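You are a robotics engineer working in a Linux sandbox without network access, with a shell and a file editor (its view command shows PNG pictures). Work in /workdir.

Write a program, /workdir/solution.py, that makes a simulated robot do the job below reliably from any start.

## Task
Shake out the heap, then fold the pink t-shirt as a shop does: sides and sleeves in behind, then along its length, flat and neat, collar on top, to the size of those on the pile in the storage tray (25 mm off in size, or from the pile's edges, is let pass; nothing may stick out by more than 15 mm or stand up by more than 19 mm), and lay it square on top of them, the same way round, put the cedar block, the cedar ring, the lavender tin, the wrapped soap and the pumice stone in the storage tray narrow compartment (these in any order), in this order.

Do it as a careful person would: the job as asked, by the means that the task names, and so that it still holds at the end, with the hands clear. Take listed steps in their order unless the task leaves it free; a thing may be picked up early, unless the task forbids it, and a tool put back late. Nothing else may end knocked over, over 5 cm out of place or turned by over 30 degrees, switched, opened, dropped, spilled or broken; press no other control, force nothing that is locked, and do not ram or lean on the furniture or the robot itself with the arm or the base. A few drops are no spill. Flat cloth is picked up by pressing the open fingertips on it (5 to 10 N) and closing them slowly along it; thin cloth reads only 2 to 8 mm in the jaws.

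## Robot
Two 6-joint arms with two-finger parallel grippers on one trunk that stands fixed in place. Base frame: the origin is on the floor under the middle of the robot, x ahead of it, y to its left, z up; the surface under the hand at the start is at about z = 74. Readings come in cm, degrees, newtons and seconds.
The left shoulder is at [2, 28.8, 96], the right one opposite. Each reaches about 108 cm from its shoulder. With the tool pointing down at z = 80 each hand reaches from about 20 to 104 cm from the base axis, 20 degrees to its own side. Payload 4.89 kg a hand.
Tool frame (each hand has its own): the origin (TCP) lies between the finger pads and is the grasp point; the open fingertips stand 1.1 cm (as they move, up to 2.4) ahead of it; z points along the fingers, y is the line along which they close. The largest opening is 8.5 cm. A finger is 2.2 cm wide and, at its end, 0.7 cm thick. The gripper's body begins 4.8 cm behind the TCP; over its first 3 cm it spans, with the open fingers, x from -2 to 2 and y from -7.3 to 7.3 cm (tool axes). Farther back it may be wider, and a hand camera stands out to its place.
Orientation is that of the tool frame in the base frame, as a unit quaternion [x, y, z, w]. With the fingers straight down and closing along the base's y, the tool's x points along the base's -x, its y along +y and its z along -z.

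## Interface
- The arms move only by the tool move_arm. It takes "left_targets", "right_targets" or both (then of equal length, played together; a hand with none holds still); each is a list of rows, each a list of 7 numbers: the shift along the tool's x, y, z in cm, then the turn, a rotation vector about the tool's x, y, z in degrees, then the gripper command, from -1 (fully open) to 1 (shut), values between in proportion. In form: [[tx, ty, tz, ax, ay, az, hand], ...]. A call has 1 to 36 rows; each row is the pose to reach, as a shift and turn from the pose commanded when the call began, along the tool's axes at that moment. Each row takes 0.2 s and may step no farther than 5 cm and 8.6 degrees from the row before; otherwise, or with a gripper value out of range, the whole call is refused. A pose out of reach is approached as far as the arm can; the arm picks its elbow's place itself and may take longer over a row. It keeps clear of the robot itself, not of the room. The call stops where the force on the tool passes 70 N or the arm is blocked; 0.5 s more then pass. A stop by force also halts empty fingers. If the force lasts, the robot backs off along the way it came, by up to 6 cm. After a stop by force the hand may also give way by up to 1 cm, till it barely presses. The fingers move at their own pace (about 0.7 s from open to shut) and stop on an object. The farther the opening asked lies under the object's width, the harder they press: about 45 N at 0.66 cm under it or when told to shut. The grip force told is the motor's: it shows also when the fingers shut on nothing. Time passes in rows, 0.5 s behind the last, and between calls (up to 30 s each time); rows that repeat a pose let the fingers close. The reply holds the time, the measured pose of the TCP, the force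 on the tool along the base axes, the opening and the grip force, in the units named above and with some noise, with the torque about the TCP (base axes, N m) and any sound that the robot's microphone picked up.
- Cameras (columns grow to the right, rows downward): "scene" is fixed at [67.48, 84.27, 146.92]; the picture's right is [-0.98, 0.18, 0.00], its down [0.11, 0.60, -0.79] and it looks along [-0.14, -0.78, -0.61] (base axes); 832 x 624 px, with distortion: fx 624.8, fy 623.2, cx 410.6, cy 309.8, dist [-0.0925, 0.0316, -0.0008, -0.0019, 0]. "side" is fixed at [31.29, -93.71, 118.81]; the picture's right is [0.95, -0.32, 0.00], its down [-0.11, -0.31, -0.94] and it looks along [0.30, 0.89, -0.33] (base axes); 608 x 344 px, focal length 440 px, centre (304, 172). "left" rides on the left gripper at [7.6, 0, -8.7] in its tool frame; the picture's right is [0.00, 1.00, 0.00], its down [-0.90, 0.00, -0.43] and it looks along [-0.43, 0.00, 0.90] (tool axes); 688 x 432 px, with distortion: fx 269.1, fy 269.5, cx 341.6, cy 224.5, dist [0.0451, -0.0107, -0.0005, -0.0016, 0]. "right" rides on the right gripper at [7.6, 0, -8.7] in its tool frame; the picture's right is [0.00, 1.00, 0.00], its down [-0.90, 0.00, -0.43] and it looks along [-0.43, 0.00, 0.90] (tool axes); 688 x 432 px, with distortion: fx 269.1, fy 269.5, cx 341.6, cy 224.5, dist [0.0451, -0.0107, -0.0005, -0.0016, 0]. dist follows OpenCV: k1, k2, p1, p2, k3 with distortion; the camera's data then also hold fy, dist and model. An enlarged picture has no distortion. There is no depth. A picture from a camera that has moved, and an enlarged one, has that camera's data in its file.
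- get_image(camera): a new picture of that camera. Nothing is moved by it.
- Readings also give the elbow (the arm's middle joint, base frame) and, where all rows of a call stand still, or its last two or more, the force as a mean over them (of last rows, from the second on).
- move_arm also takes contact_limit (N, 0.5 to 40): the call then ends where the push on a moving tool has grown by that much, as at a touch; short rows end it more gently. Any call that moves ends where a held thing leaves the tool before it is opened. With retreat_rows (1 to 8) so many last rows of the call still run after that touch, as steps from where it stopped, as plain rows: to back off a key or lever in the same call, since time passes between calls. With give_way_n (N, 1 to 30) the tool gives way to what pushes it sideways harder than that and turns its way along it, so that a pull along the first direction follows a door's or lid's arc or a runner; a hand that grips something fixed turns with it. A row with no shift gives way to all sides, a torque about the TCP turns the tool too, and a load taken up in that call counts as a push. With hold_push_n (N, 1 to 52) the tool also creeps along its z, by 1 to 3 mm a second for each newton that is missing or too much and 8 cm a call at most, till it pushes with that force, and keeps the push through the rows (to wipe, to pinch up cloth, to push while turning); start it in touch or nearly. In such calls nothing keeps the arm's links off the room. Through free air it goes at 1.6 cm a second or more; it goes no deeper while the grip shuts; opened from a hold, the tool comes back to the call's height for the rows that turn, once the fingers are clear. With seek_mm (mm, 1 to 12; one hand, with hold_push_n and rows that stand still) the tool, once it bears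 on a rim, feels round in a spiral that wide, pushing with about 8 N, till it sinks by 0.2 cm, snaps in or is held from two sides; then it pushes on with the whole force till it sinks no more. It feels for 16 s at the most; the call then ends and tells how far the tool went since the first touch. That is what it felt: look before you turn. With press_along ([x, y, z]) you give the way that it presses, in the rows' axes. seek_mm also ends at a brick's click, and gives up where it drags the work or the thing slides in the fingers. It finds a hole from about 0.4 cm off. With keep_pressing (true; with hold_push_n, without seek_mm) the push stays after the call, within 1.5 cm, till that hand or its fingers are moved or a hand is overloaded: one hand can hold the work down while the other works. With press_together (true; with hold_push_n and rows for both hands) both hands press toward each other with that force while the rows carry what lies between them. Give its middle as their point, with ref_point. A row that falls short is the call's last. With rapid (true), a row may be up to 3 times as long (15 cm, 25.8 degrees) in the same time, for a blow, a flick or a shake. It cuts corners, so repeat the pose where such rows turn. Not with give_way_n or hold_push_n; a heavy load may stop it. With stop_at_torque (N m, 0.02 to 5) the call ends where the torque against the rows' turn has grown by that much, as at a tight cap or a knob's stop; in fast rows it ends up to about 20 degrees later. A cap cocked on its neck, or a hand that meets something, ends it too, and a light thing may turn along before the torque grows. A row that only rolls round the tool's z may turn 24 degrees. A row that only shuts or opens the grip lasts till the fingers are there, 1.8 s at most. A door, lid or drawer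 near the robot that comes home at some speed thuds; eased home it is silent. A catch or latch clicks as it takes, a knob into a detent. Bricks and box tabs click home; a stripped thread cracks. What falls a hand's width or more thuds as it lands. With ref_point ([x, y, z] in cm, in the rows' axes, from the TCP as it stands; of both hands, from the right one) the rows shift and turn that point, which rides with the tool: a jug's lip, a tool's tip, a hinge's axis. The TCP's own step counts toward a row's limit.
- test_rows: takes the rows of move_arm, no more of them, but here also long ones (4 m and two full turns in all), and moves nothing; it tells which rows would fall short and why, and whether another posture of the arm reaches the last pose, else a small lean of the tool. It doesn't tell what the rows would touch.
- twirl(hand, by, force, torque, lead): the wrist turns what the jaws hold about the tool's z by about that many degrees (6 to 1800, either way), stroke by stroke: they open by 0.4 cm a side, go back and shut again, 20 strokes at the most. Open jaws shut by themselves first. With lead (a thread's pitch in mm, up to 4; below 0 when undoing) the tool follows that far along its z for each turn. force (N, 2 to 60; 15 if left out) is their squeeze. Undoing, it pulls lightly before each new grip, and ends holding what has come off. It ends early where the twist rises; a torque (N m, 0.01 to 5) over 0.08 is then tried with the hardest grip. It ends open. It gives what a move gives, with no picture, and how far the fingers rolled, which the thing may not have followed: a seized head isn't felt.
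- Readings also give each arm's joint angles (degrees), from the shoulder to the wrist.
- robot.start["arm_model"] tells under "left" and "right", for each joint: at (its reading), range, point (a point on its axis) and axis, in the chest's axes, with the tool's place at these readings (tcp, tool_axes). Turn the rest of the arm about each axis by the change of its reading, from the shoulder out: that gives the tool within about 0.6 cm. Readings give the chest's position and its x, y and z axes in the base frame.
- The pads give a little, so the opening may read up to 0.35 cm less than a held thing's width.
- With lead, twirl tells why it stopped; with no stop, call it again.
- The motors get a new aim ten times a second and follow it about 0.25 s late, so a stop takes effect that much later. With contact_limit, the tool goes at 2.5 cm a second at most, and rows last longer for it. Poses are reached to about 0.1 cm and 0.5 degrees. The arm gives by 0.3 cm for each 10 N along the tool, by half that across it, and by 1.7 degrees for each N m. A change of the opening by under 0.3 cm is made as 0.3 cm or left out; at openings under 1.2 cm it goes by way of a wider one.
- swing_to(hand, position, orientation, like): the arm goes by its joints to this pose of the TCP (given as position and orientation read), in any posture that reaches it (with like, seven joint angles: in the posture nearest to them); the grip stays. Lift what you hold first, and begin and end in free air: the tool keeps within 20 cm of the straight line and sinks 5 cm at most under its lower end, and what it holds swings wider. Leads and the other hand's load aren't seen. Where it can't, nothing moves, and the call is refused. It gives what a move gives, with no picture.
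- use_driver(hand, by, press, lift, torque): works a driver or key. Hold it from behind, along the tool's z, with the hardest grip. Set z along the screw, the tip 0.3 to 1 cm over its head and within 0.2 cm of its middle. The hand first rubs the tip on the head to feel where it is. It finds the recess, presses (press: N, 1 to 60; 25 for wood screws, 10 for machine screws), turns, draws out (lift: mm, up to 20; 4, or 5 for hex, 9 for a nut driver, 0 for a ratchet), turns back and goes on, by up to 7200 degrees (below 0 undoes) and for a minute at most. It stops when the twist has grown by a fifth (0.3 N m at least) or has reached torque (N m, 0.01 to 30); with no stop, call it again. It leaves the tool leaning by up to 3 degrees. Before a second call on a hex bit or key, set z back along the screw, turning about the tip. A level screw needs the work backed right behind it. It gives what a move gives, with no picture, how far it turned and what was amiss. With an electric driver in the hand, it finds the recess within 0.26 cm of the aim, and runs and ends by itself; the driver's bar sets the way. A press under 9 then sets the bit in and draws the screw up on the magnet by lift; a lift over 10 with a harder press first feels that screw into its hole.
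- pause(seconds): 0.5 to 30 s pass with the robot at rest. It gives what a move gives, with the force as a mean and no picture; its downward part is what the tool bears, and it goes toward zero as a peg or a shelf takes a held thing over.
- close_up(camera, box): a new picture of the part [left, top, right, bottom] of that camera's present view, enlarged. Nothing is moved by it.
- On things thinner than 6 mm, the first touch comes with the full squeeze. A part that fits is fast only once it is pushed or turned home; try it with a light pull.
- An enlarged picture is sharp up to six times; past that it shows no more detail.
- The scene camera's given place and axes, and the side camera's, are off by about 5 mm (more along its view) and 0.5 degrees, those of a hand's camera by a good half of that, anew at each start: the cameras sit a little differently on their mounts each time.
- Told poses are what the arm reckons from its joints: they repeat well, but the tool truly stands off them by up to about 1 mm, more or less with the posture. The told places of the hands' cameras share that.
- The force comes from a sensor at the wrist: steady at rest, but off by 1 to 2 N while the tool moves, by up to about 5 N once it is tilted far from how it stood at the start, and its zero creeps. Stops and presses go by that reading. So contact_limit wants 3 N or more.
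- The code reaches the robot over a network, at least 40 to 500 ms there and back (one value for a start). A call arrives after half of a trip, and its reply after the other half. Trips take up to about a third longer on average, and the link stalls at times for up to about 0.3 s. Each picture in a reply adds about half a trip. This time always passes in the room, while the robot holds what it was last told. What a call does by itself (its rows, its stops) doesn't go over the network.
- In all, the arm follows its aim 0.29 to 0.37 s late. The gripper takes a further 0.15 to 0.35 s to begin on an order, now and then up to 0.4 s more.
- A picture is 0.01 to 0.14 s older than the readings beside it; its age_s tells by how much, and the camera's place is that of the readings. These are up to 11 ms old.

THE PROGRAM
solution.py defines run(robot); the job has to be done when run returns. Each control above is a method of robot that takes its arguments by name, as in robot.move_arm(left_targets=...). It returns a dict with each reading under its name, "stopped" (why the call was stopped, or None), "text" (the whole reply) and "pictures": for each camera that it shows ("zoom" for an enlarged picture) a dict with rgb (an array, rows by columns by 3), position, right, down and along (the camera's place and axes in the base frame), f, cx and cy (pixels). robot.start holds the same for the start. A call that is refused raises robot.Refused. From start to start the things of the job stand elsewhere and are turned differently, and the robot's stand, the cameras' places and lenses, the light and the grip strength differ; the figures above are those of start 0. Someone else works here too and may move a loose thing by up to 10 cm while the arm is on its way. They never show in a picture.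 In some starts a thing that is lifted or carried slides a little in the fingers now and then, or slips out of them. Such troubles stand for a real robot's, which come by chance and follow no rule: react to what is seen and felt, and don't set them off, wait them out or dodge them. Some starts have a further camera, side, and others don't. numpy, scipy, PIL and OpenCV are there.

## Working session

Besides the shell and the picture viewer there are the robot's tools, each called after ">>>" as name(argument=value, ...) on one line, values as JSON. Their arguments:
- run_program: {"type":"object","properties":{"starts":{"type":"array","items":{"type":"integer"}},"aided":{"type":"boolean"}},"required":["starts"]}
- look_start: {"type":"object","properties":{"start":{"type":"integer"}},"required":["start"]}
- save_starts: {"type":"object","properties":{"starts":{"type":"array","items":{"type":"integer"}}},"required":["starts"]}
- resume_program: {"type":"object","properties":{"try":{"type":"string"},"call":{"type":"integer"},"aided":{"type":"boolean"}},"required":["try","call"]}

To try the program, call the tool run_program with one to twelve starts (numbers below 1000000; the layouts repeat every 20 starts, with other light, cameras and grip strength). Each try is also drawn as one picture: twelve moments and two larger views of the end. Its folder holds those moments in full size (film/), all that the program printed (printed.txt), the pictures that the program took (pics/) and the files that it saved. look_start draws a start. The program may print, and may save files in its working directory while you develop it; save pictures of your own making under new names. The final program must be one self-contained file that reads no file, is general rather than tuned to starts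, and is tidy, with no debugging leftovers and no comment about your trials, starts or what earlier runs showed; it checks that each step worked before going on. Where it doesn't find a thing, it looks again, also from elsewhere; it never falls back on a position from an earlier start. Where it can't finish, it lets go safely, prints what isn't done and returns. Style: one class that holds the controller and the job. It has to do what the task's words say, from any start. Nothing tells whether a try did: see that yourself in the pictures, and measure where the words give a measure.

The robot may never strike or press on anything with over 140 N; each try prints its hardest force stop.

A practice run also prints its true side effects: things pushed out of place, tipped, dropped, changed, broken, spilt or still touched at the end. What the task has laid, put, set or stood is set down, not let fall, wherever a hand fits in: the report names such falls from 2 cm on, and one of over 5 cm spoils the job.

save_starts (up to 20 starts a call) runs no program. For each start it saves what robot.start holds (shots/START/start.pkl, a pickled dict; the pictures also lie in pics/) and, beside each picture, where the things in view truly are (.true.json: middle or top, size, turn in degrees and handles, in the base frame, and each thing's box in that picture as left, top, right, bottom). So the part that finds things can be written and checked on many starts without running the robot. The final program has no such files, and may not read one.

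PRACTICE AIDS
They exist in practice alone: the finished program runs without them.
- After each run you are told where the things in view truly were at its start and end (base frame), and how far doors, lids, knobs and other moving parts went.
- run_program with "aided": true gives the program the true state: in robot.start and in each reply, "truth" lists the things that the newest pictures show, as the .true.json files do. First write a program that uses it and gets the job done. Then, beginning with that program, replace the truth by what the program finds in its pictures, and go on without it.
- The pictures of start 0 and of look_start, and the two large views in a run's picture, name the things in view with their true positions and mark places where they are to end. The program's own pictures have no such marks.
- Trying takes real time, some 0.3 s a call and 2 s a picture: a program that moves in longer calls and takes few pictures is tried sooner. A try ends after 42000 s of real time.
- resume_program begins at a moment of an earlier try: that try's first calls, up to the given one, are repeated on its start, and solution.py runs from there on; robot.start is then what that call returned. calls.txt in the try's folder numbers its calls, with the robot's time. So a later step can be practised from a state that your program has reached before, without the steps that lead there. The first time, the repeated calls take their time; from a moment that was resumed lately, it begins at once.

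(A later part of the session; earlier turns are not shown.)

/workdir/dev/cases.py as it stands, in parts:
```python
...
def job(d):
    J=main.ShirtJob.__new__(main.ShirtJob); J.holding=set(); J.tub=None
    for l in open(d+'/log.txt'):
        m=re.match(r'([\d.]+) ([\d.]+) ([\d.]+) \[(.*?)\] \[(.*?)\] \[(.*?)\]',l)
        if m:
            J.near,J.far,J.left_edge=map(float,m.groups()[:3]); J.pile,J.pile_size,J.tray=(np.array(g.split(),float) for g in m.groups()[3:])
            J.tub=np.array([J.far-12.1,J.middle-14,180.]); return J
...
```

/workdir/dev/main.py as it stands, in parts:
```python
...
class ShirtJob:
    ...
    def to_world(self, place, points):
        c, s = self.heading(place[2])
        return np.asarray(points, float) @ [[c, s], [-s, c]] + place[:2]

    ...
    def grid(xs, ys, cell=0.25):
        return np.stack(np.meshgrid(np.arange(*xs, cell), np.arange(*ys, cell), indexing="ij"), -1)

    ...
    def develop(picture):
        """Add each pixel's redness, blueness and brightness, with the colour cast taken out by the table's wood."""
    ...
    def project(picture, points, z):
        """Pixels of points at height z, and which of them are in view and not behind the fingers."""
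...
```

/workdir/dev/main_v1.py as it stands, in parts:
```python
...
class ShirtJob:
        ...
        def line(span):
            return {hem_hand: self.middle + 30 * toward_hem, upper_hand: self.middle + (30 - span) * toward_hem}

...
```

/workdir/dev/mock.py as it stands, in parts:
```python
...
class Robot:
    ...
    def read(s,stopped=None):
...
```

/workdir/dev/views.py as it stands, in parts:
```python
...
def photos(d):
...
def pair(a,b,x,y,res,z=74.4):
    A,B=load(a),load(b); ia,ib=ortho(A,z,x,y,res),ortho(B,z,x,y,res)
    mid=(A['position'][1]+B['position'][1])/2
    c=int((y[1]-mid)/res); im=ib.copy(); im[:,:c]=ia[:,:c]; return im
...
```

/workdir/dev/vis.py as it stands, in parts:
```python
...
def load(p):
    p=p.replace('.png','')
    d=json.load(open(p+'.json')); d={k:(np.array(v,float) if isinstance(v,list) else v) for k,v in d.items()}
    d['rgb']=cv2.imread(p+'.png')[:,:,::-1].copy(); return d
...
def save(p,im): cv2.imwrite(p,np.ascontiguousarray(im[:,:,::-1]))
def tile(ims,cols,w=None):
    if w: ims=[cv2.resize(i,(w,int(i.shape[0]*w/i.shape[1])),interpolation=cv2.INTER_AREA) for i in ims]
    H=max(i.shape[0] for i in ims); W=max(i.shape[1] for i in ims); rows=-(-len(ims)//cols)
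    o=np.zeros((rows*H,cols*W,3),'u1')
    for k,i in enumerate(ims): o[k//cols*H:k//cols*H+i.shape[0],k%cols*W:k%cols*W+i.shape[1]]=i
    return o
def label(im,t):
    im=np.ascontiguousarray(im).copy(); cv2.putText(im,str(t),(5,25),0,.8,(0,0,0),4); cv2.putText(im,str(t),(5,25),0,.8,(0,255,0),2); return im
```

>>> run_program(starts=[167,169,171,162,176,178])

```text
start 167: the program ran to its end; ended at 834 s after 275 calls; force stops 0; side effects: none; picture: runs/025_start167/film.png
truly, at the start (base frame, cm): pink t-shirt middle [49.3, -6.8, 78.4], its own corners (two of the hem, then the upper outer ends) [[58.7, -6.0, 74.3], [48.3, -8.6, 74.2], [57.4, 5.7, 75.2], [56.2, -12.7, 74.1]], the middle of its top edge [38.4, -3.6, 74.4], 12% lying open; cedar block middle [78.6, -37.0, 75.9], turned -100.0 degrees; storage tray narrow compartment top [47.8, -33.5, 74.5], turned -92.0 degrees; cedar ring middle [81.7, -53.2, 75.7], turned -108.0 degrees; lavender tin middle [84.1, -43.5, 76.0], turned -108.0 degrees; wrapped soap middle [76.3, -46.7, 75.9], turned -100.0 degrees; pumice stone middle [73.9, -56.5, 76.2], turned -100.0 degrees; folded pink t-shirt middle [47.0, -54.8, 77.4], turned -91.0 degrees; folded pink t-shirt middle [47.9, -54.8, 75.4], turned -93.0 degrees; storage tray middle [47.3, -50.5, 75.5], turned -92.0 degrees; clothes tub middle [59.8, 20.5, 78.5], turned -93.0 degrees; small board middle [79.6, -47.5, 74.4], turned -104.0 degrees; blue scarf middle [66.9, -82.9, 76.7], its own corners [[73.5, -75.9, 74.4], [57.9, -76.7, 74.4], [58.3, -87.6, 74.4], [76.5, -90.4, 74.6]], 28% lying open; shallow tub middle [66.5, -83.1, 76.5], turned -90.0 degrees
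truly, at the end (base frame, cm): pink t-shirt middle [41.7, -42.9, 77.9], its own corners (two of the hem, then the upper outer ends) [[23.2, -26.4, 69.0], [34.3, -49.1, 78.5], [46.4, -59.5, 78.5], [59.6, -40.3, 76.7]], the middle of its top edge [65.0, -41.8, 75.7], 39% lying open; cedar block middle [45.8, -33.8, 76.8], turned -1.0 degrees; storage tray narrow compartment top [47.8, -33.5, 74.5], turned -92.0 degrees; cedar ring middle [32.3, -32.5, 77.8], turned -48.0 degrees; lavender tin middle [38.6, -31.8, 76.4], turned -33.0 degrees; wrapped soap middle [54.0, -34.1, 76.4], turned -1.0 degrees; pumice stone middle [62.1, -34.4, 76.7], turned -4.0 degrees; folded pink t-shirt middle [47.0, -54.8, 77.4], turned -91.0 degrees
good False 383
capped take_back
clock 834 real 9661

start 169: the program ran to its end; ended at 777 s after 286 calls; force stops 0; side effects: none; picture: runs/025_start169/film.png
truly, at the start (base frame, cm): pink t-shirt middle [54.3, 8.2, 78.4], its own corners (two of the hem, then the upper outer ends) [[63.7, 9.0, 74.3], [53.3, 6.4, 74.2], [62.4, 20.7, 75.2], [61.2, 2.3, 74.1]], the middle of its top edge [43.4, 11.4, 74.4], 12% lying open; cedar block middle [79.1, -21.0, 75.9], turned -86.0 degrees; storage tray narrow compartment top [52.7, -17.5, 74.5], turned -88.0 degrees; cedar ring middle [85.9, -36.0, 75.7], turned -94.0 degrees; lavender tin middle [85.9, -26.0, 76.0], turned -94.0 degrees; wrapped soap middle [79.1, -31.0, 75.9], turned -86.0 degrees; pumice stone middle [79.1, -41.0, 76.2], turned -86.0 degrees; folded pink t-shirt middle [53.2, -38.9, 77.4], turned -88.0 degrees; folded pink t-shirt middle [53.9, -38.4, 75.4], turned -89.0 degrees; storage tray middle [53.2, -34.5, 75.5], turned -88.0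 degrees; small board middle [82.5, -31.0, 74.4], turned -90.0 degrees
truly, at the end (base frame, cm): pink t-shirt middle [52.1, -38.6, 79.7], its own corners (two of the hem, then the upper outer ends) [[63.6, -33.2, 79.1], [65.4, -44.5, 78.6], [56.8, -31.2, 80.6], [57.3, -38.1, 78.9]], the middle of its top edge [71.6, -36.7, 78.6], 28% lying open; cedar block middle [38.1, -18.4, 75.6], turned 2.0 degrees; storage tray narrow compartment top [52.7, -17.6, 74.5], turned -88.0 degrees; cedar ring middle [54.9, -17.8, 75.4], turned -20.0 degrees; lavender tin middle [61.7, -17.3, 75.7], turned -93.0 degrees; wrapped soap middle [47.2, -17.9, 75.6], turned -178.0 degrees; pumice stone middle [68.7, -17.3, 75.9], turned -178.0 degrees; folded pink t-shirt middle [53.2, -38.9, 77.4], turned -88.0 degrees
good True 418
clock 777 real 8743

start 171: the program ran to its end; ended at 631 s after 251 calls; force stops 0; side effects: none; picture: runs/025_start171/film.png
truly, at the start (base frame, cm): pink t-shirt middle [49.3, 8.2, 78.4], its own corners (two of the hem, then the upper outer ends) [[58.7, 9.0, 74.3], [48.3, 6.4, 74.2], [57.4, 20.7, 75.2], [56.2, 2.3, 74.1]], the middle of its top edge [38.4, 11.4, 74.4], 12% lying open; cedar block middle [74.1, -21.0, 75.9], turned -86.0 degrees; storage tray narrow compartment top [45.9, -18.5, 74.5], turned -90.0 degrees; cedar ring middle [80.9, -36.0, 75.7], turned -94.0 degrees; lavender tin middle [80.9, -26.0, 76.0], turned -94.0 degrees; wrapped soap middle [74.1, -31.0, 75.9], turned -86.0 degrees; pumice stone middle [74.1, -41.0, 76.2], turned -86.0 degrees; small board middle [77.5, -31.0, 74.4], turned -90.0 degrees; folded pink t-shirt middle [46.0, -39.9, 77.4], turned -89.0 degrees; storage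 tray middle [46.0, -35.5, 75.5], turned -90.0 degrees; folded pink t-shirt middle [46.7, -39.6, 75.4], turned -90.0 degrees; clothes tub middle [55.1, 44.1, 78.5], turned -92.0 degrees
truly, at the end (base frame, cm): pink t-shirt middle [42.6, -41.0, 80.0], its own corners (two of the hem, then the upper outer ends) [[46.2, -33.8, 78.6], [53.7, -44.5, 78.6], [43.6, -37.0, 79.9], [43.6, -34.9, 79.5]], the middle of its top edge [61.2, -40.4, 78.6], 27% lying open; cedar block middle [30.8, -18.6, 75.6], turned 1.0 degrees; storage tray narrow compartment top [45.9, -18.5, 74.5], turned -90.0 degrees; cedar ring middle [54.6, -18.7, 75.4], turned -89.0 degrees; lavender tin middle [60.8, -18.5, 75.7], turned -94.0 degrees; wrapped soap middle [39.4, -18.6, 75.6], turned 0.0 degrees; pumice stone middle [47.6, -18.5, 75.9], turned 1.0 degrees; folded pink t-shirt middle [46.0, -39.9, 77.4], turned -89.0 degrees
good True 395
clock 630 real 7633

start 162: the program ran to its end; ended at 675 s after 248 calls; force stops 0; side effects: none; picture: runs/025_start162/film.png
truly, at the start (base frame, cm): pink t-shirt middle [54.3, -1.8, 78.4], its own corners (two of the hem, then the upper outer ends) [[63.7, -1.0, 74.3], [53.3, -3.6, 74.2], [62.4, 10.7, 75.2], [61.2, -7.7, 74.1]], the middle of its top edge [43.4, 1.4, 74.4], 12% lying open; cedar block middle [80.0, -32.6, 75.9], turned -71.0 degrees; storage tray narrow compartment top [52.7, -29.9, 74.5], turned -90.0 degrees; cedar ring middle [90.5, -45.3, 75.7], turned -79.0 degrees; lavender tin middle [87.9, -35.6, 76.0], turned -79.0 degrees; wrapped soap middle [82.6, -42.2, 75.9], turned -71.0 degrees; pumice stone middle [85.2, -51.9, 76.2], turned -71.0 degrees; folded pink t-shirt middle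 [52.8, -51.2, 77.4], turned -89.0 degrees; storage tray middle [52.8, -46.9, 75.5], turned -90.0 degrees; folded pink t-shirt middle [53.5, -50.9, 75.4], turned -90.0 degrees
truly, at the end (base frame, cm): pink t-shirt middle [50.4, -51.3, 79.9], its own corners (two of the hem, then the upper outer ends) [[61.9, -45.7, 79.5], [62.2, -55.3, 78.6], [55.2, -44.7, 81.0], [56.7, -50.5, 79.2]], the middle of its top edge [68.1, -51.2, 79.3], 26% lying open; cedar block middle [37.8, -30.1, 75.6], turned 1.0 degrees; storage tray narrow compartment top [52.7, -29.9, 74.5], turned -90.0 degrees; cedar ring middle [60.8, -29.7, 75.4], turned -79.0 degrees; lavender tin middle [67.2, -29.7, 75.7], turned -78.0 degrees; wrapped soap middle [45.7, -30.1, 75.6], turned 0.0 degrees; pumice stone middle [53.7, -30.2, 75.9], turned 1.0 degrees
good True 432
clock 675 real 8656

start 176: the program ran to its end; ended at 619 s after 237 calls; force stops 0; side effects: none; picture: runs/025_start176/film.png
truly, at the start (base frame, cm): pink t-shirt middle [47.7, 17.7, 78.4], its own corners (two of the hem, then the upper outer ends) [[38.3, 17.0, 74.3], [48.7, 19.6, 74.2], [39.6, 5.2, 75.2], [40.8, 23.7, 74.1]], the middle of its top edge [58.6, 14.6, 74.4], 12% lying open; cedar block middle [74.1, -16.0, 75.9], turned -86.0 degrees; storage tray narrow compartment top [47.0, -14.1, 74.5], turned -88.0 degrees; cedar ring middle [80.9, -31.0, 75.7], turned -94.0 degrees; lavender tin middle [80.9, -21.0, 76.0], turned -94.0 degrees; wrapped soap middle [74.1, -26.0, 75.9], turned -86.0 degrees; pumice stone middle [74.1, -36.0, 76.2], turned -86.0 degrees; folded pink t-shirt middle [47.8, -35.4, 77.4], turned -87.0 degrees; storage tray middle [47.7, -31.1,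 75.5], turned -88.0 degrees; folded pink t-shirt middle [48.5, -34.9, 75.4], turned -88.0 degrees; small board middle [77.5, -26.0, 74.4], turned -90.0 degrees
truly, at the end (base frame, cm): pink t-shirt middle [45.0, -37.6, 79.9], its own corners (two of the hem, then the upper outer ends) [[22.6, -46.1, 74.2], [54.6, -43.2, 78.6], [49.2, -34.2, 79.1], [46.1, -24.8, 78.6]], the middle of its top edge [59.9, -35.6, 79.2], 30% lying open; cedar block middle [32.3, -15.1, 75.6], turned 3.0 degrees; storage tray narrow compartment top [47.0, -14.1, 74.5], turned -88.0 degrees; cedar ring middle [48.0, -14.2, 75.4], turned -71.0 degrees; lavender tin middle [54.5, -13.7, 75.7], turned -92.0 degrees; wrapped soap middle [40.6, -14.6, 75.6], turned 3.0 degrees; pumice stone middle [62.6, -13.6, 75.9], turned -177.0 degrees
good False 325
capped take_back
clock 619 real 7280

start 178: the program ran to its end; ended at 623 s after 247 calls; force stops 0; side effects: none; picture: runs/025_start178/film.png
truly, at the start (base frame, cm): pink t-shirt middle [54.3, 8.2, 78.4], its own corners (two of the hem, then the upper outer ends) [[63.7, 9.0, 74.3], [53.3, 6.4, 74.2], [62.4, 20.7, 75.2], [61.2, 2.3, 74.1]], the middle of its top edge [43.4, 11.4, 74.4], 12% lying open; cedar block middle [89.6, -21.8, 75.9], turned -107.0 degrees; storage tray narrow compartment top [51.3, -15.5, 74.5], turned -87.0 degrees; cedar ring middle [90.6, -38.2, 75.7], turned -115.0 degrees; lavender tin middle [94.1, -28.9, 76.0], turned -115.0 degrees; wrapped soap middle [86.0, -31.1, 75.9], turned -107.0 degrees; pumice stone middle [82.4, -40.5, 76.2], turned -107.0 degrees; folded pink t-shirt middle [52.2, -36.8, 77.4], turned -87.0 degrees; folded pink t-shirt middle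 [52.8, -36.2, 75.4], turned -88.0 degrees; storage tray middle [52.1, -32.4, 75.5], turned -87.0 degrees; clothes tub middle [70.4, 40.0, 78.5], turned -101.0 degrees; small board middle [89.2, -32.3, 74.4], turned -111.0 degrees
truly, at the end (base frame, cm): pink t-shirt middle [49.9, -38.3, 80.2], its own corners (two of the hem, then the upper outer ends) [[43.9, -27.5, 78.6], [60.4, -41.8, 78.8], [53.3, -32.6, 80.3], [51.3, -35.5, 78.5]], the middle of its top edge [70.4, -36.4, 78.6], 27% lying open; cedar block middle [36.2, -16.8, 75.6], turned 3.0 degrees; storage tray narrow compartment top [51.3, -15.5, 74.5], turned -87.0 degrees; cedar ring middle [59.1, -15.7, 75.4], turned -113.0 degrees; lavender tin middle [65.4, -15.3, 75.7], turned -112.0 degrees; wrapped soap middle [44.5, -16.4, 75.6], turned 3.0 degrees; pumice stone middle [52.5, -16.3, 75.9], turned 3.0 degrees; folded pink t-shirt middle [52.2, -36.8, 77.4], turned -87.0 degrees
good True 380
clock 623 real 7953
```

```bash
cd /workdir; export PYTHONPATH=$PYTHONPATH:dev; for s in 167 169 171 162 176 178; do echo == $s; grep -E "^< (judge_pile|measure_folded|end_of)|level|widths|^> (draw_sh|pat_fold|skim|lay_on|fold_|take_lowest|lay_flat|lay_diag|shake_by)|^folding|^putting|^moving|^stopped|not done|job is" runs/025_start$s/log.txt | cut -c1-130 | awk '{printf "%s ;; ", $0} END{print ""}' | sed 's/<([0-9, ]*)>//g' | cut -c1-2400; done; cat dev/zz.py
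```

```text
== 167
> take_lowest (right) {bunched:True} ;; > take_lowest (left)  ;; > take_lowest (right)  ;; > lay_diagonal ()  ;; > shake_by_shoulders ({left:[57.5 38.6] right:[33.8 15.9]})  ;; > lay_flat () {left_yaw:0.000} ;; > fold_first_side ([59.2 -20.4] [52.2 40.1])  ;; > fold_first_side ([58.0 -21.9] [56.5 39.4])  ;; > fold_second_side ([44.0 7.9 90.0]  )  ;;    widths [26.5 26.8 26.8 26.5 26.3 26.  26.3 26.  26.3 26.3 26.  26.3 26.3 26.5 ;; > fold_hem ([42.7 9.2 91.0] [70.1 26.2]  )  ;; < end_of ([43.2 -25.3 87.9] 10.5)  ;; < end_of ([42.7 42.2 91.0] 10.4)  ;;    widths [27.5 27.3 27.8 28.  27.8 28.3 28.3 27. ] ;; > lay_on_pile ([40.6 14.6 90.2] [39.0 27.8]  )  ;; < end_of ([40.7 32.2 90.2] 10.6)  ;;    level 78.0 ;; < judge_pile ({left:-1.9 right:-4.1} 8.2 3.2 1.5)  ;; folding the shirt: it does not lie neatly on the pile ;; putting the cedar block away: something is in its way in the compartment ;; putting the wrapped soap away: something is in its way in the compartment ;; putting the pumice stone away: something is in its way in the compartment ;; not done: the t-shirt does not lie neatly on the pile ;; 
== 169
> take_lowest (right) {bunched:True} ;; > take_lowest (left)  ;; > take_lowest (right)  ;; > lay_diagonal ()  ;; > take_lowest (left)  ;; > lay_diagonal ()  ;; > shake_by_shoulders ({left:[62.0 55.7] right:[37.2 34.2]})  ;; > lay_flat () {left_yaw:0.000} ;; > fold_first_side ([66.0 -2.6] [55.2 56.9])  ;; > fold_second_side ([49.0 23.5 90.0]  )  ;;    widths [27.1 27.3 27.3 27.3 27.3 27.3 26.8 27.1 26.3 26.1 26.1 25.8 26.1 25.6 ;; > fold_hem ([48.1 25.3 92.6] [68.9 27.0]  )  ;; < end_of ([49.2 -8.8 91.3] 10.6)  ;; < end_of ([47.0 58.2 92.6] 10.0)  ;;    widths [28.3 28.4 28.1 28.1 28.1 28.1 27.6 26.1] ;; > lay_on_pile ([46.5 20.6 94.1] [38.9 28.0]  )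  ;; < end_of ([45.6 38.3 94.1] 10.0)  ;;    level 78.0 ;; < judge_pile ({left:-1.5 right:-2.0} 1.8 1.8 1.8)  ;; > pat_fold ()  ;; < judge_pile ({left:-1.5 right:-0.221} 1.8 1.0 1.5)  ;; putting the pumice stone away: it has been moved ;; putting the pumice stone away: it has slipped out of the fingers ;; putting the pumice stone away: it has slipped out of the fingers ;; the job is done ;; 
== 171
> take_lowest (right) {bunched:True} ;; > take_lowest (left)  ;; > take_lowest (right)  ;; > lay_diagonal ()  ;; > shake_by_shoulders ({left:[61.0 54.6] right:[35.5 33.6]})  ;; > lay_flat () {left_yaw:0.000} ;; > fold_first_side ([60.2 -5.4] [53.2 54.6])  ;; > fold_first_side ([57.8 -7.4] [56.8 53.3])  ;; > fold_second_side ([44.5 22.8 90.0]  )  ;;    widths [26.  26.5 26.5 26.3 26.3 26.  26.  25.8 26.3 26.  25.5 25.5 25.3 25.5 ;; > fold_hem ([42.9 24.3 91.2] [68.9 26.0]  )  ;; < end_of ([43.6 -9.9 90.0] 10.1)  ;; < end_of ([43.0 56.8 91.2] 10.5)  ;;    widths [27.3 26.8 27.1 26.8 26.8 26.6 26.1 26.6] ;; > lay_on_pile ([43.1 16.5 93.6] [38.6 26.8]  )  ;; < end_of ([42.1 34.2 93.6] 10.5)  ;;    level 77.25 ;; < judge_pile ({left:0.480 right:5.7} 1.5 2.0 3.5)  ;; > skim_collar ()  ;; > draw_shoulders ({left:0.480 right:5.7})  ;; < judge_pile ({left:-0.520 right:-0.020} 1.8 2.2 1.8)  ;; > pat_fold ()  ;; < judge_pile ({left:-0.270 right:-0.020} 1.8 2.0 1.8)  ;; the job is done ;; 
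== 162
> take_lowest (right) {bunched:True} ;; > take_lowest (left)  ;; > take_lowest (right)  ;; > lay_diagonal ()  ;; > take_lowest (left)  ;; > lay_diagonal ()  ;; > shake_by_shoulders ({left:[62.2 44.1] right:[39.0 20.6]})  ;; > lay_flat () {left_yaw:0.000} ;; > fold_first_side ([66.0 -12.9] [56.0 46.8])  ;; > fold_second_side ([49.5 12.0 90.0]  )  ;;    widths [25.5 26.  26.3 26.5 26.8 27.  27.  27.  26.8 26.8 26.8 26.5 26.5 26.5 ;; > fold_hem ([48.8 12.4 91.0] [68.7 26.8]  )  ;; < end_of ([49.2 -21.9 91.4] 10.0)  ;; < end_of ([48.3 45.0 91.0] 10.5)  ;;    widths [27.6 28.1 27.4 27.6 27.1 26.9 27.1 27.1] ;; > lay_on_pile ([49.5 20.5 93.9] [38.2 27.2]  )  ;; < end_of ([48.5 37.6 93.9] 10.6)  ;;    level 77.75 ;; < judge_pile ({left:0.095 right:0.595} 1.7 2.2 2.0)  ;; > pat_fold ()  ;; < judge_pile ({left:0.345 right:0.345} 1.7 1.8 1.5)  ;; the job is done ;; 
== 176
> take_lowest (right) {bunched:True} ;; > take_lowest (left)  ;; > take_lowest (right)  ;; > lay_diagonal ()  ;; > shake_by_shoulders ({left:[59.8 58.9] right:[34.5 37.4]})  ;; > lay_flat () {left_yaw:0.000} ;; > fold_first_side ([60.5 -0.9] [55.0 59.6])  ;; > fold_second_side ([45.0 27.8 90.0]  )  ;;    widths [26.5 26.5 26.8 27.  26.8 26.8 26.8 26.8 26.5 26.3 26.5 26.5 26.8 27. ;; > fold_hem ([44.1 28.6 91.0] [69.8 26.8]  )  ;; < end_of ([44.6 -6.1 90.0] 10.4)  ;; < end_of ([44.0 61.5 91.0] 10.9)  ;;    widths [27.8 27.6 27.8 27.8 27.6 27.6 27.6 27.3] ;; > lay_on_pile ([43.7 16.4 92.7] [40.1 27.8]  )  ;; < end_of ([43.0 34.4 92.7] 11.0)  ;;    level 78.5 ;; < judge_pile ({left:0.974 right:-0.026} 4.4 2.2 2.0)  ;; folding the shirt: it does not lie neatly on the pile ;; putting the pumice stone away: it has been moved ;; putting the pumice stone away: it has been moved ;; not done: the t-shirt does not lie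 neatly on the pile ;; 
== 178
> take_lowest (right) {bunched:True} ;; > take_lowest (left)  ;; > take_lowest (right)  ;; > lay_diagonal ()  ;; > shake_by_shoulders ({left:[71.2 54.7] right:[44.0 36.7]})  ;; > lay_flat () {left_yaw:0.000} ;; > fold_first_side ([64.0 -2.1] [58.8 56.9])  ;; > fold_first_side ([62.5 -4.1] [63.5 56.9])  ;; > fold_second_side ([49.5 24.1 90.0]  )  ;;    widths [26.  26.5 26.8 26.5 26.5 26.3 26.3 26.3 26.5 26.  26.  26.3 26.5 26.5 ;; > fold_hem ([48.5 26.2 89.6] [69.0 26.5]  )  ;; < end_of ([48.2 -8.1 88.6] 10.4)  ;; < end_of ([49.1 58.7 89.6] 10.5)  ;;    widths [27.  26.8 27.  26.8 26.8 27.5 27.8 27.3] ;; > lay_on_pile ([46.5 20.9 89.6] [39.6 27.0]  )  ;; < end_of ([46.5 38.4 89.6] 10.6)  ;;    level 77.5 ;; < judge_pile ({left:-0.322 right:-1.6} 1.7 2.8 3.0)  ;; > skim_collar ()  ;; < judge_pile ({left:-1.6 right:-1.3} 1.7 2.8 1.8)  ;; > pat_fold ()  ;; < judge_pile ({left:-1.1 right:-1.3} 1.7 2.2 1.8)  ;; the job is done ;; 
"""python3 dev/zz.py RUN... : top halves of the zoom pictures of the pile, a row per run"""
import sys,glob,cv2,numpy as np
sys.path.insert(0,'/workdir/dev')
from views import tile,save,label
rows=[]
for d in sys.argv[1:]:
    Z=sorted(glob.glob(f'runs/{d}/pics/*_zoom.png'))[1:5]; ims=[]
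    for z in Z:
        im=cv2.imread(z)[...,::-1]; im=cv2.resize(im,(470,int(470*im.shape[0]/im.shape[1])),interpolation=cv2.INTER_AREA)
        im=np.clip(im.astype('f4')*(235/np.percentile(im,97)),0,255).astype('u1')
        ims.append(label(np.ascontiguousarray(im[:250]),d[-3:]+' '+z.split('/')[-1][:3]))
    ims+=[np.zeros_like(ims[0])]*(4-len(ims)); rows+=ims
save('dev/o.png',tile(rows,4))
```

```bash
cd /workdir; export PYTHONPATH=$PYTHONPATH:dev; python3 dev/zz.py 025_start167 025_start169 025_start171 025_start162 025_start176 025_start178 | head
```

```text
(no output)
```

View /workdir/dev/o.png

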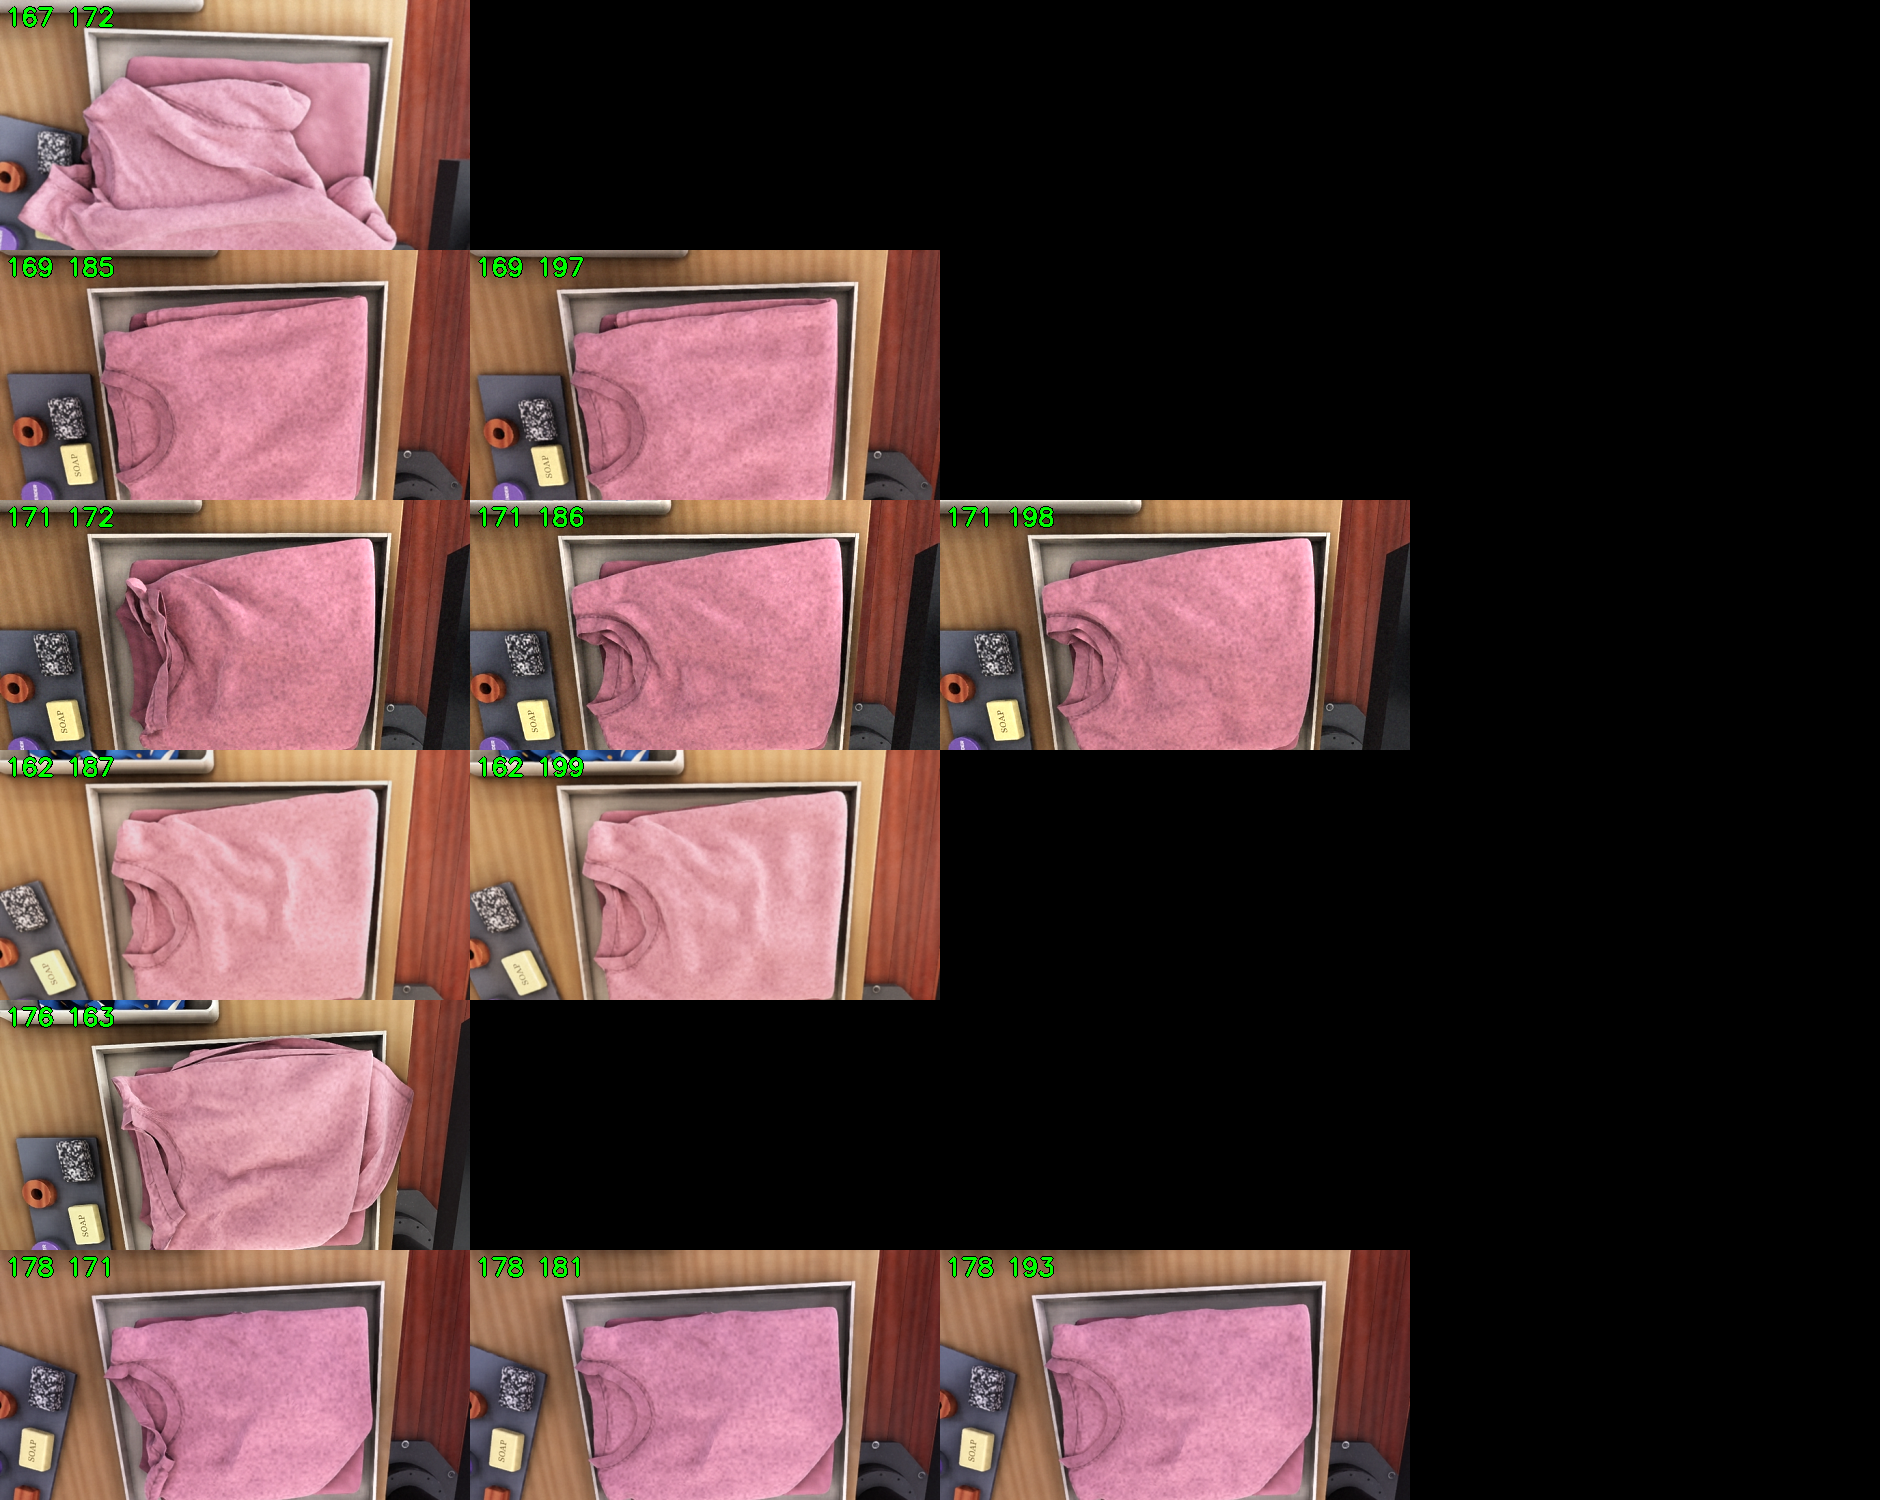

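```bash
cd /workdir; export PYTHONPATH=$PYTHONPATH:dev; cat dev/cases.py | head -60; for d in 020_start145 020_start150 020_start152 020_start154 025_start167 025_start169 025_start171 025_start162 025_start176 025_start178; do echo == $d; awk '/^> fold_hem/{print substr($0,1,60)} /^> lay_on_pile/{f=1; print substr($0,1,60)} /^> comb_out/{f=0} f&&/ n[0-9]+ /{s=""; for(i=1;i<=NF;i++) if($i ~ /^w[0-9]/) s=s" "$i; printf "%s |", s} END{print ""}' runs/$d/log.txt; done
```

```text
"""all view_cloth pairs of given runs as (name, job, pictures, truth)"""
import sys,re,glob,pickle; sys.path.insert(0,'/workdir/dev')
from views import *
import main
def job(d):
    J=main.ShirtJob.__new__(main.ShirtJob); J.holding=set(); J.tub=None
    for l in open(d+'/log.txt'):
        m=re.match(r'([\d.]+) ([\d.]+) ([\d.]+) \[(.*?)\] \[(.*?)\] \[(.*?)\]',l)
        if m:
            J.near,J.far,J.left_edge=map(float,m.groups()[:3]); J.pile,J.pile_size,J.tray=(np.array(g.split(),float) for g in m.groups()[3:])
            J.tub=np.array([J.far-12.1,J.middle-14,180.]); return J
def cases(dirs):
    for d in dirs:
        J=job(d) or job('runs/009_'+d.split('_')[-1]); P=photos(d)
        for k in range(len(P)-1):
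            if P[k][0]=='view_cloth' and 'left' in P[k][1] and P[k+1][0]=='view_cloth':
                pics={h:dict(J.develop({a:b for a,b in load(P[k+i][1]).items() if not isinstance(b,str)}),shut=False) for i,h in enumerate(('left','right'))}
                yield d.split('/')[-1].replace('_start','s')[1:]+P[k][3],J,pics,P[k+1][2]
def shirt_view(J,pic,place,l=(44,72),w=(-30,30),res=.15):
    G=J.grid(l,w,res)[::-1,::-1]; u,v,_=J.project(pic,J.to_world(place,G),74.4)
    return cv2.remap(pic['rgb'],u,v,cv2.INTER_LINEAR)
== 020_start145
> fold_hem ([44.5 18.6 90.1] [69.8 28.0] <(350, 382)> <(350,
> lay_on_pile ([44.4 15.9 92.0] [38.7 29.0] <(350, 382)> <(3
 w8.53 w8.53 | w8.53 w8.53 | w1.77 w1.77 | w1.09 w1.09 | w0.91 w0.96 | w0.96 w0.96 |
== 020_start150
> fold_hem ([43.4 18.7 90.1] [68.3 27.0] <(348, 384)> <(348,
> lay_on_pile ([43.1 15.9 89.8] [37.8 27.8] <(348, 384)> <(3
 w8.52 w8.52 | w8.52 w8.52 | w2.04 w1.88 | w1.4 w1.08 | w1.03 w1.0 | w1.08 w1.0 |
== 020_start152
> fold_hem ([48.8 17.3 92.2] [68.3 27.8] <(352, 369)> <(352,
> lay_on_pile ([48.4 20.8 94.0] [38.4 29.2] <(352, 369)> <(3
 w8.52 w8.52 | w8.52 w8.52 | w1.76 w1.72 | w0.84 w1.04 | w0.76 w0.92 | w0.76 w0.92 |
== 020_start154
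> fold_hem ([44.8 29.7 89.3] [67.6 27.0] <(350, 378)> <(350,
> lay_on_pile ([45.1 18.2 90.5] [37.2 28.0] <(350, 378)> <(3
 w8.52 w8.52 | w8.52 w8.52 | w1.76 w1.68 | w0.88 w0.96 | w0.8 w0.92 | w0.8 w0.92 |
== 025_start167
> fold_hem ([42.7 9.2 91.0] [70.1 26.2] <(350, 381)> <(350, 
> lay_on_pile ([40.6 14.6 90.2] [39.0 27.8] <(350, 381)> <(3
 w8.53 w8.53 | w8.53 w8.53 | w1.85 w1.72 | w0.84 w0.63 | w0.67 w0.48 | w0.67 w0.48 |
== 025_start169
> fold_hem ([48.1 25.3 92.6] [68.9 27.0] <(346, 377)> <(346,
> lay_on_pile ([46.5 20.6 94.1] [38.9 28.0] <(346, 377)> <(3
 w8.52 w8.52 | w8.52 w8.52 | w1.56 w1.6 | w0.75 w0.92 | w0.68 w0.81 | w0.72 w0.85 |
== 025_start171
> fold_hem ([42.9 24.3 91.2] [68.9 26.0] <(346, 382)> <(346,
> lay_on_pile ([43.1 16.5 93.6] [38.6 26.8] <(346, 382)> <(3
 w8.52 w8.52 | w8.52 w8.52 | w1.73 w1.73 | w0.89 w0.76 | w0.68 w0.68 | w0.68 w0.68 |
== 025_start162
> fold_hem ([48.8 12.4 91.0] [68.7 26.8] <(352, 388)> <(352,
> lay_on_pile ([49.5 20.5 93.9] [38.2 27.2] <(352, 388)> <(3
 w8.48 w8.52 | w8.52 w8.52 | w1.52 w1.56 | w0.84 w0.96 | w0.72 w0.88 | w0.76 w0.88 |
== 025_start176
> fold_hem ([44.1 28.6 91.0] [69.8 26.8] <(348, 386)> <(348,
> lay_on_pile ([43.7 16.4 92.7] [40.1 27.8] <(348, 386)> <(3
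 w8.53 w8.53 | w8.53 w8.53 | w1.72 w1.56 | w0.75 w0.75 | w0.6 w0.68 | w0.6 w0.68 |
== 025_start178
> fold_hem ([48.5 26.2 89.6] [69.0 26.5] <(348, 368)> <(348,
> lay_on_pile ([46.5 20.9 89.6] [39.6 27.0] <(348, 368)> <(3
 w8.52 w8.52 | w8.52 w8.52 | w1.04 w1.52 | w0.88 w0.88 | w0.72 w0.76 | w0.72 w0.76 |
```

```bash
cd /workdir; export PYTHONPATH=$PYTHONPATH:dev; cat > dev/t33.py <<'EOF'
"""the bundle before it is picked up, rectified; white marks: the fingers"""
from cases import *
from main import *
def pic(J,p): return dict(J.develop({a:b for a,b in load(p).items() if not isinstance(b,str)}),shut=False)
ims=[]
for d in sys.argv[1:]:
    d='runs/'+d; J=job(d); P=[p for p in photos(d) if p[0]=='view_cloth']
    L=open(d+'/log.txt').read()
    m=re.search(r'> lay_on_pile \(\[(.*?)\] \[(.*?)\].*?< end_of \(\[(.*?)\] (.*?)\)',L,re.S)
    bundle,size,edge=(np.array(g.split(),float) for g in m.groups()[:3]); half=float(m.group(4))
    n=int(re.findall(r'photo #(\d+) left',L[:m.start()])[-1])
    p=[q for q in P if 'left' in q[1]][-1]
    q=pic(J,p[1]); res=.07
    G=J.grid((-39,4),(-17,17),res)[::-1,::-1]; u,v,_=J.project(q,J.to_world(edge,G),74.8)
    im=cv2.remap(q['rgb'],u,v,cv2.INTER_CUBIC); g=im[...,1].astype('f4'); lo,hi=np.percentile(g[100:-60,80:-80],[.3,99.8])
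    im=np.dstack([np.clip((g-lo)/(hi-lo)*220+20,0,255).astype('u1')]*3).copy()
    for s in (1,-1):
        for x in (-1.7,-10.2):
            c=(int((17-s*half)/res),int((4-x)/res)); cv2.line(im,(c[0]-15,c[1]),(c[0]+15,c[1]),(255,0,0),2)
    for x in range(0,-16,-2): cv2.putText(im,str(-x),(0,int((4-x)/res)+4),0,.45,(0,255,0),1)
    ims.append(label(im,d[-3:]+p[1][-13:-9]))
save('dev/o.png',tile(ims,3))
EOF
python3 dev/t33.py 025_start167 025_start176 025_start178 025_start169 025_start171 025_start162
```

```text
(no output)
```

View /workdir/dev/o.png

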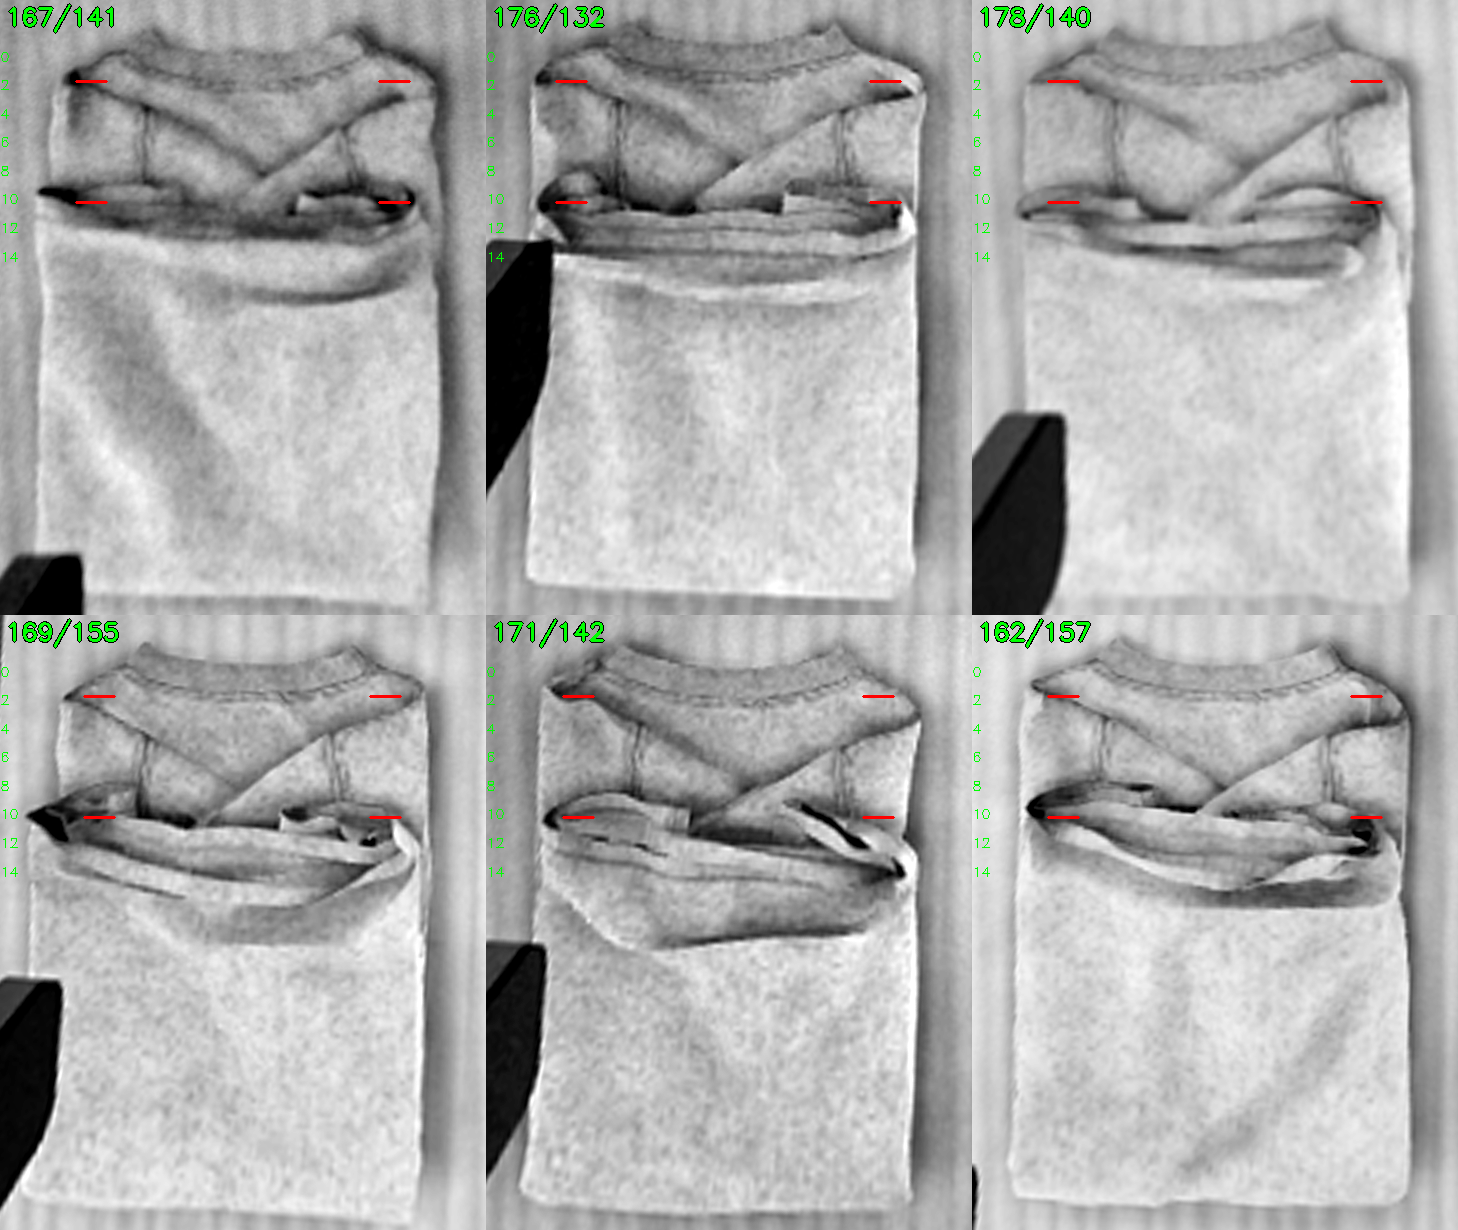

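```bash
cd /workdir; export PYTHONPATH=$PYTHONPATH:dev; cat > dev/t34.py <<'EOF'
"""last view of the pile, rectified in the pile's measured axes; green: the pile's outline; RUN[:k] picks the k-th view"""
from cases import *
from main import *
def pic(J,p): return dict(J.develop({a:b for a,b in load(p).items() if not isinstance(b,str)}),shut=False)
ims=[]
for a in sys.argv[1:]:
    d,_,k=a.partition(':'); d='runs/'+d; J=job(d); P=[p for p in photos(d) if p[0]=='view_pile']
    T=open(d+'/log.txt').read(); L=T.split('> lay_on_pile')[0]
    m=re.findall(r'< measure_fold \(\[(.*?)\] \[(.*?)\]',L)[-1]; J.pile,J.pile_size=(np.array(g.split(),float) for g in m)
    P=[P[i:i+2] for i in range(0,len(P)-1,3)][:1+len(re.findall("< judge_pile",T))]
    k=int(k or -1); pair=[pic(J,p[1]) for p in P[k]]
    res=.085; G=J.grid((-24,24),(-20,20),res)[::-1,::-1]
    z=77.9+0*G[...,0] if k==0 else np.interp(G[...,0],(-18,5,14),(80.2,80.0,79.0))
    u,v,_=J.project(pair[0],J.to_world(J.pile,G),z); im=cv2.remap(pair[0]['rgb'],u,v,cv2.INTER_CUBIC)
    g=im.astype('f4'); im=np.clip((g-g.mean())*1.7+140,0,255).astype('u1').copy()
    px=lambda x,y:(int((20-y)/res),int((24-x)/res))
    cv2.rectangle(im,px(18.9,14.3),px(-18.3,-14.3),(0,255,0),1); cv2.rectangle(im,px(20.4,15.8),px(-19.8,-15.8),(255,255,0),1); cv2.rectangle(im,px(16.4,11.8),px(-15.8,-11.8),(0,200,255),1)
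    ims.append(label(im,a[9:]))
save('dev/o.png',tile(ims,4 if len(ims)>6 else 3))
EOF
python3 dev/t34.py 025_start169:0 025_start169 025_start171 025_start162 025_start178 025_start171:1
```

```text
(no output)
```

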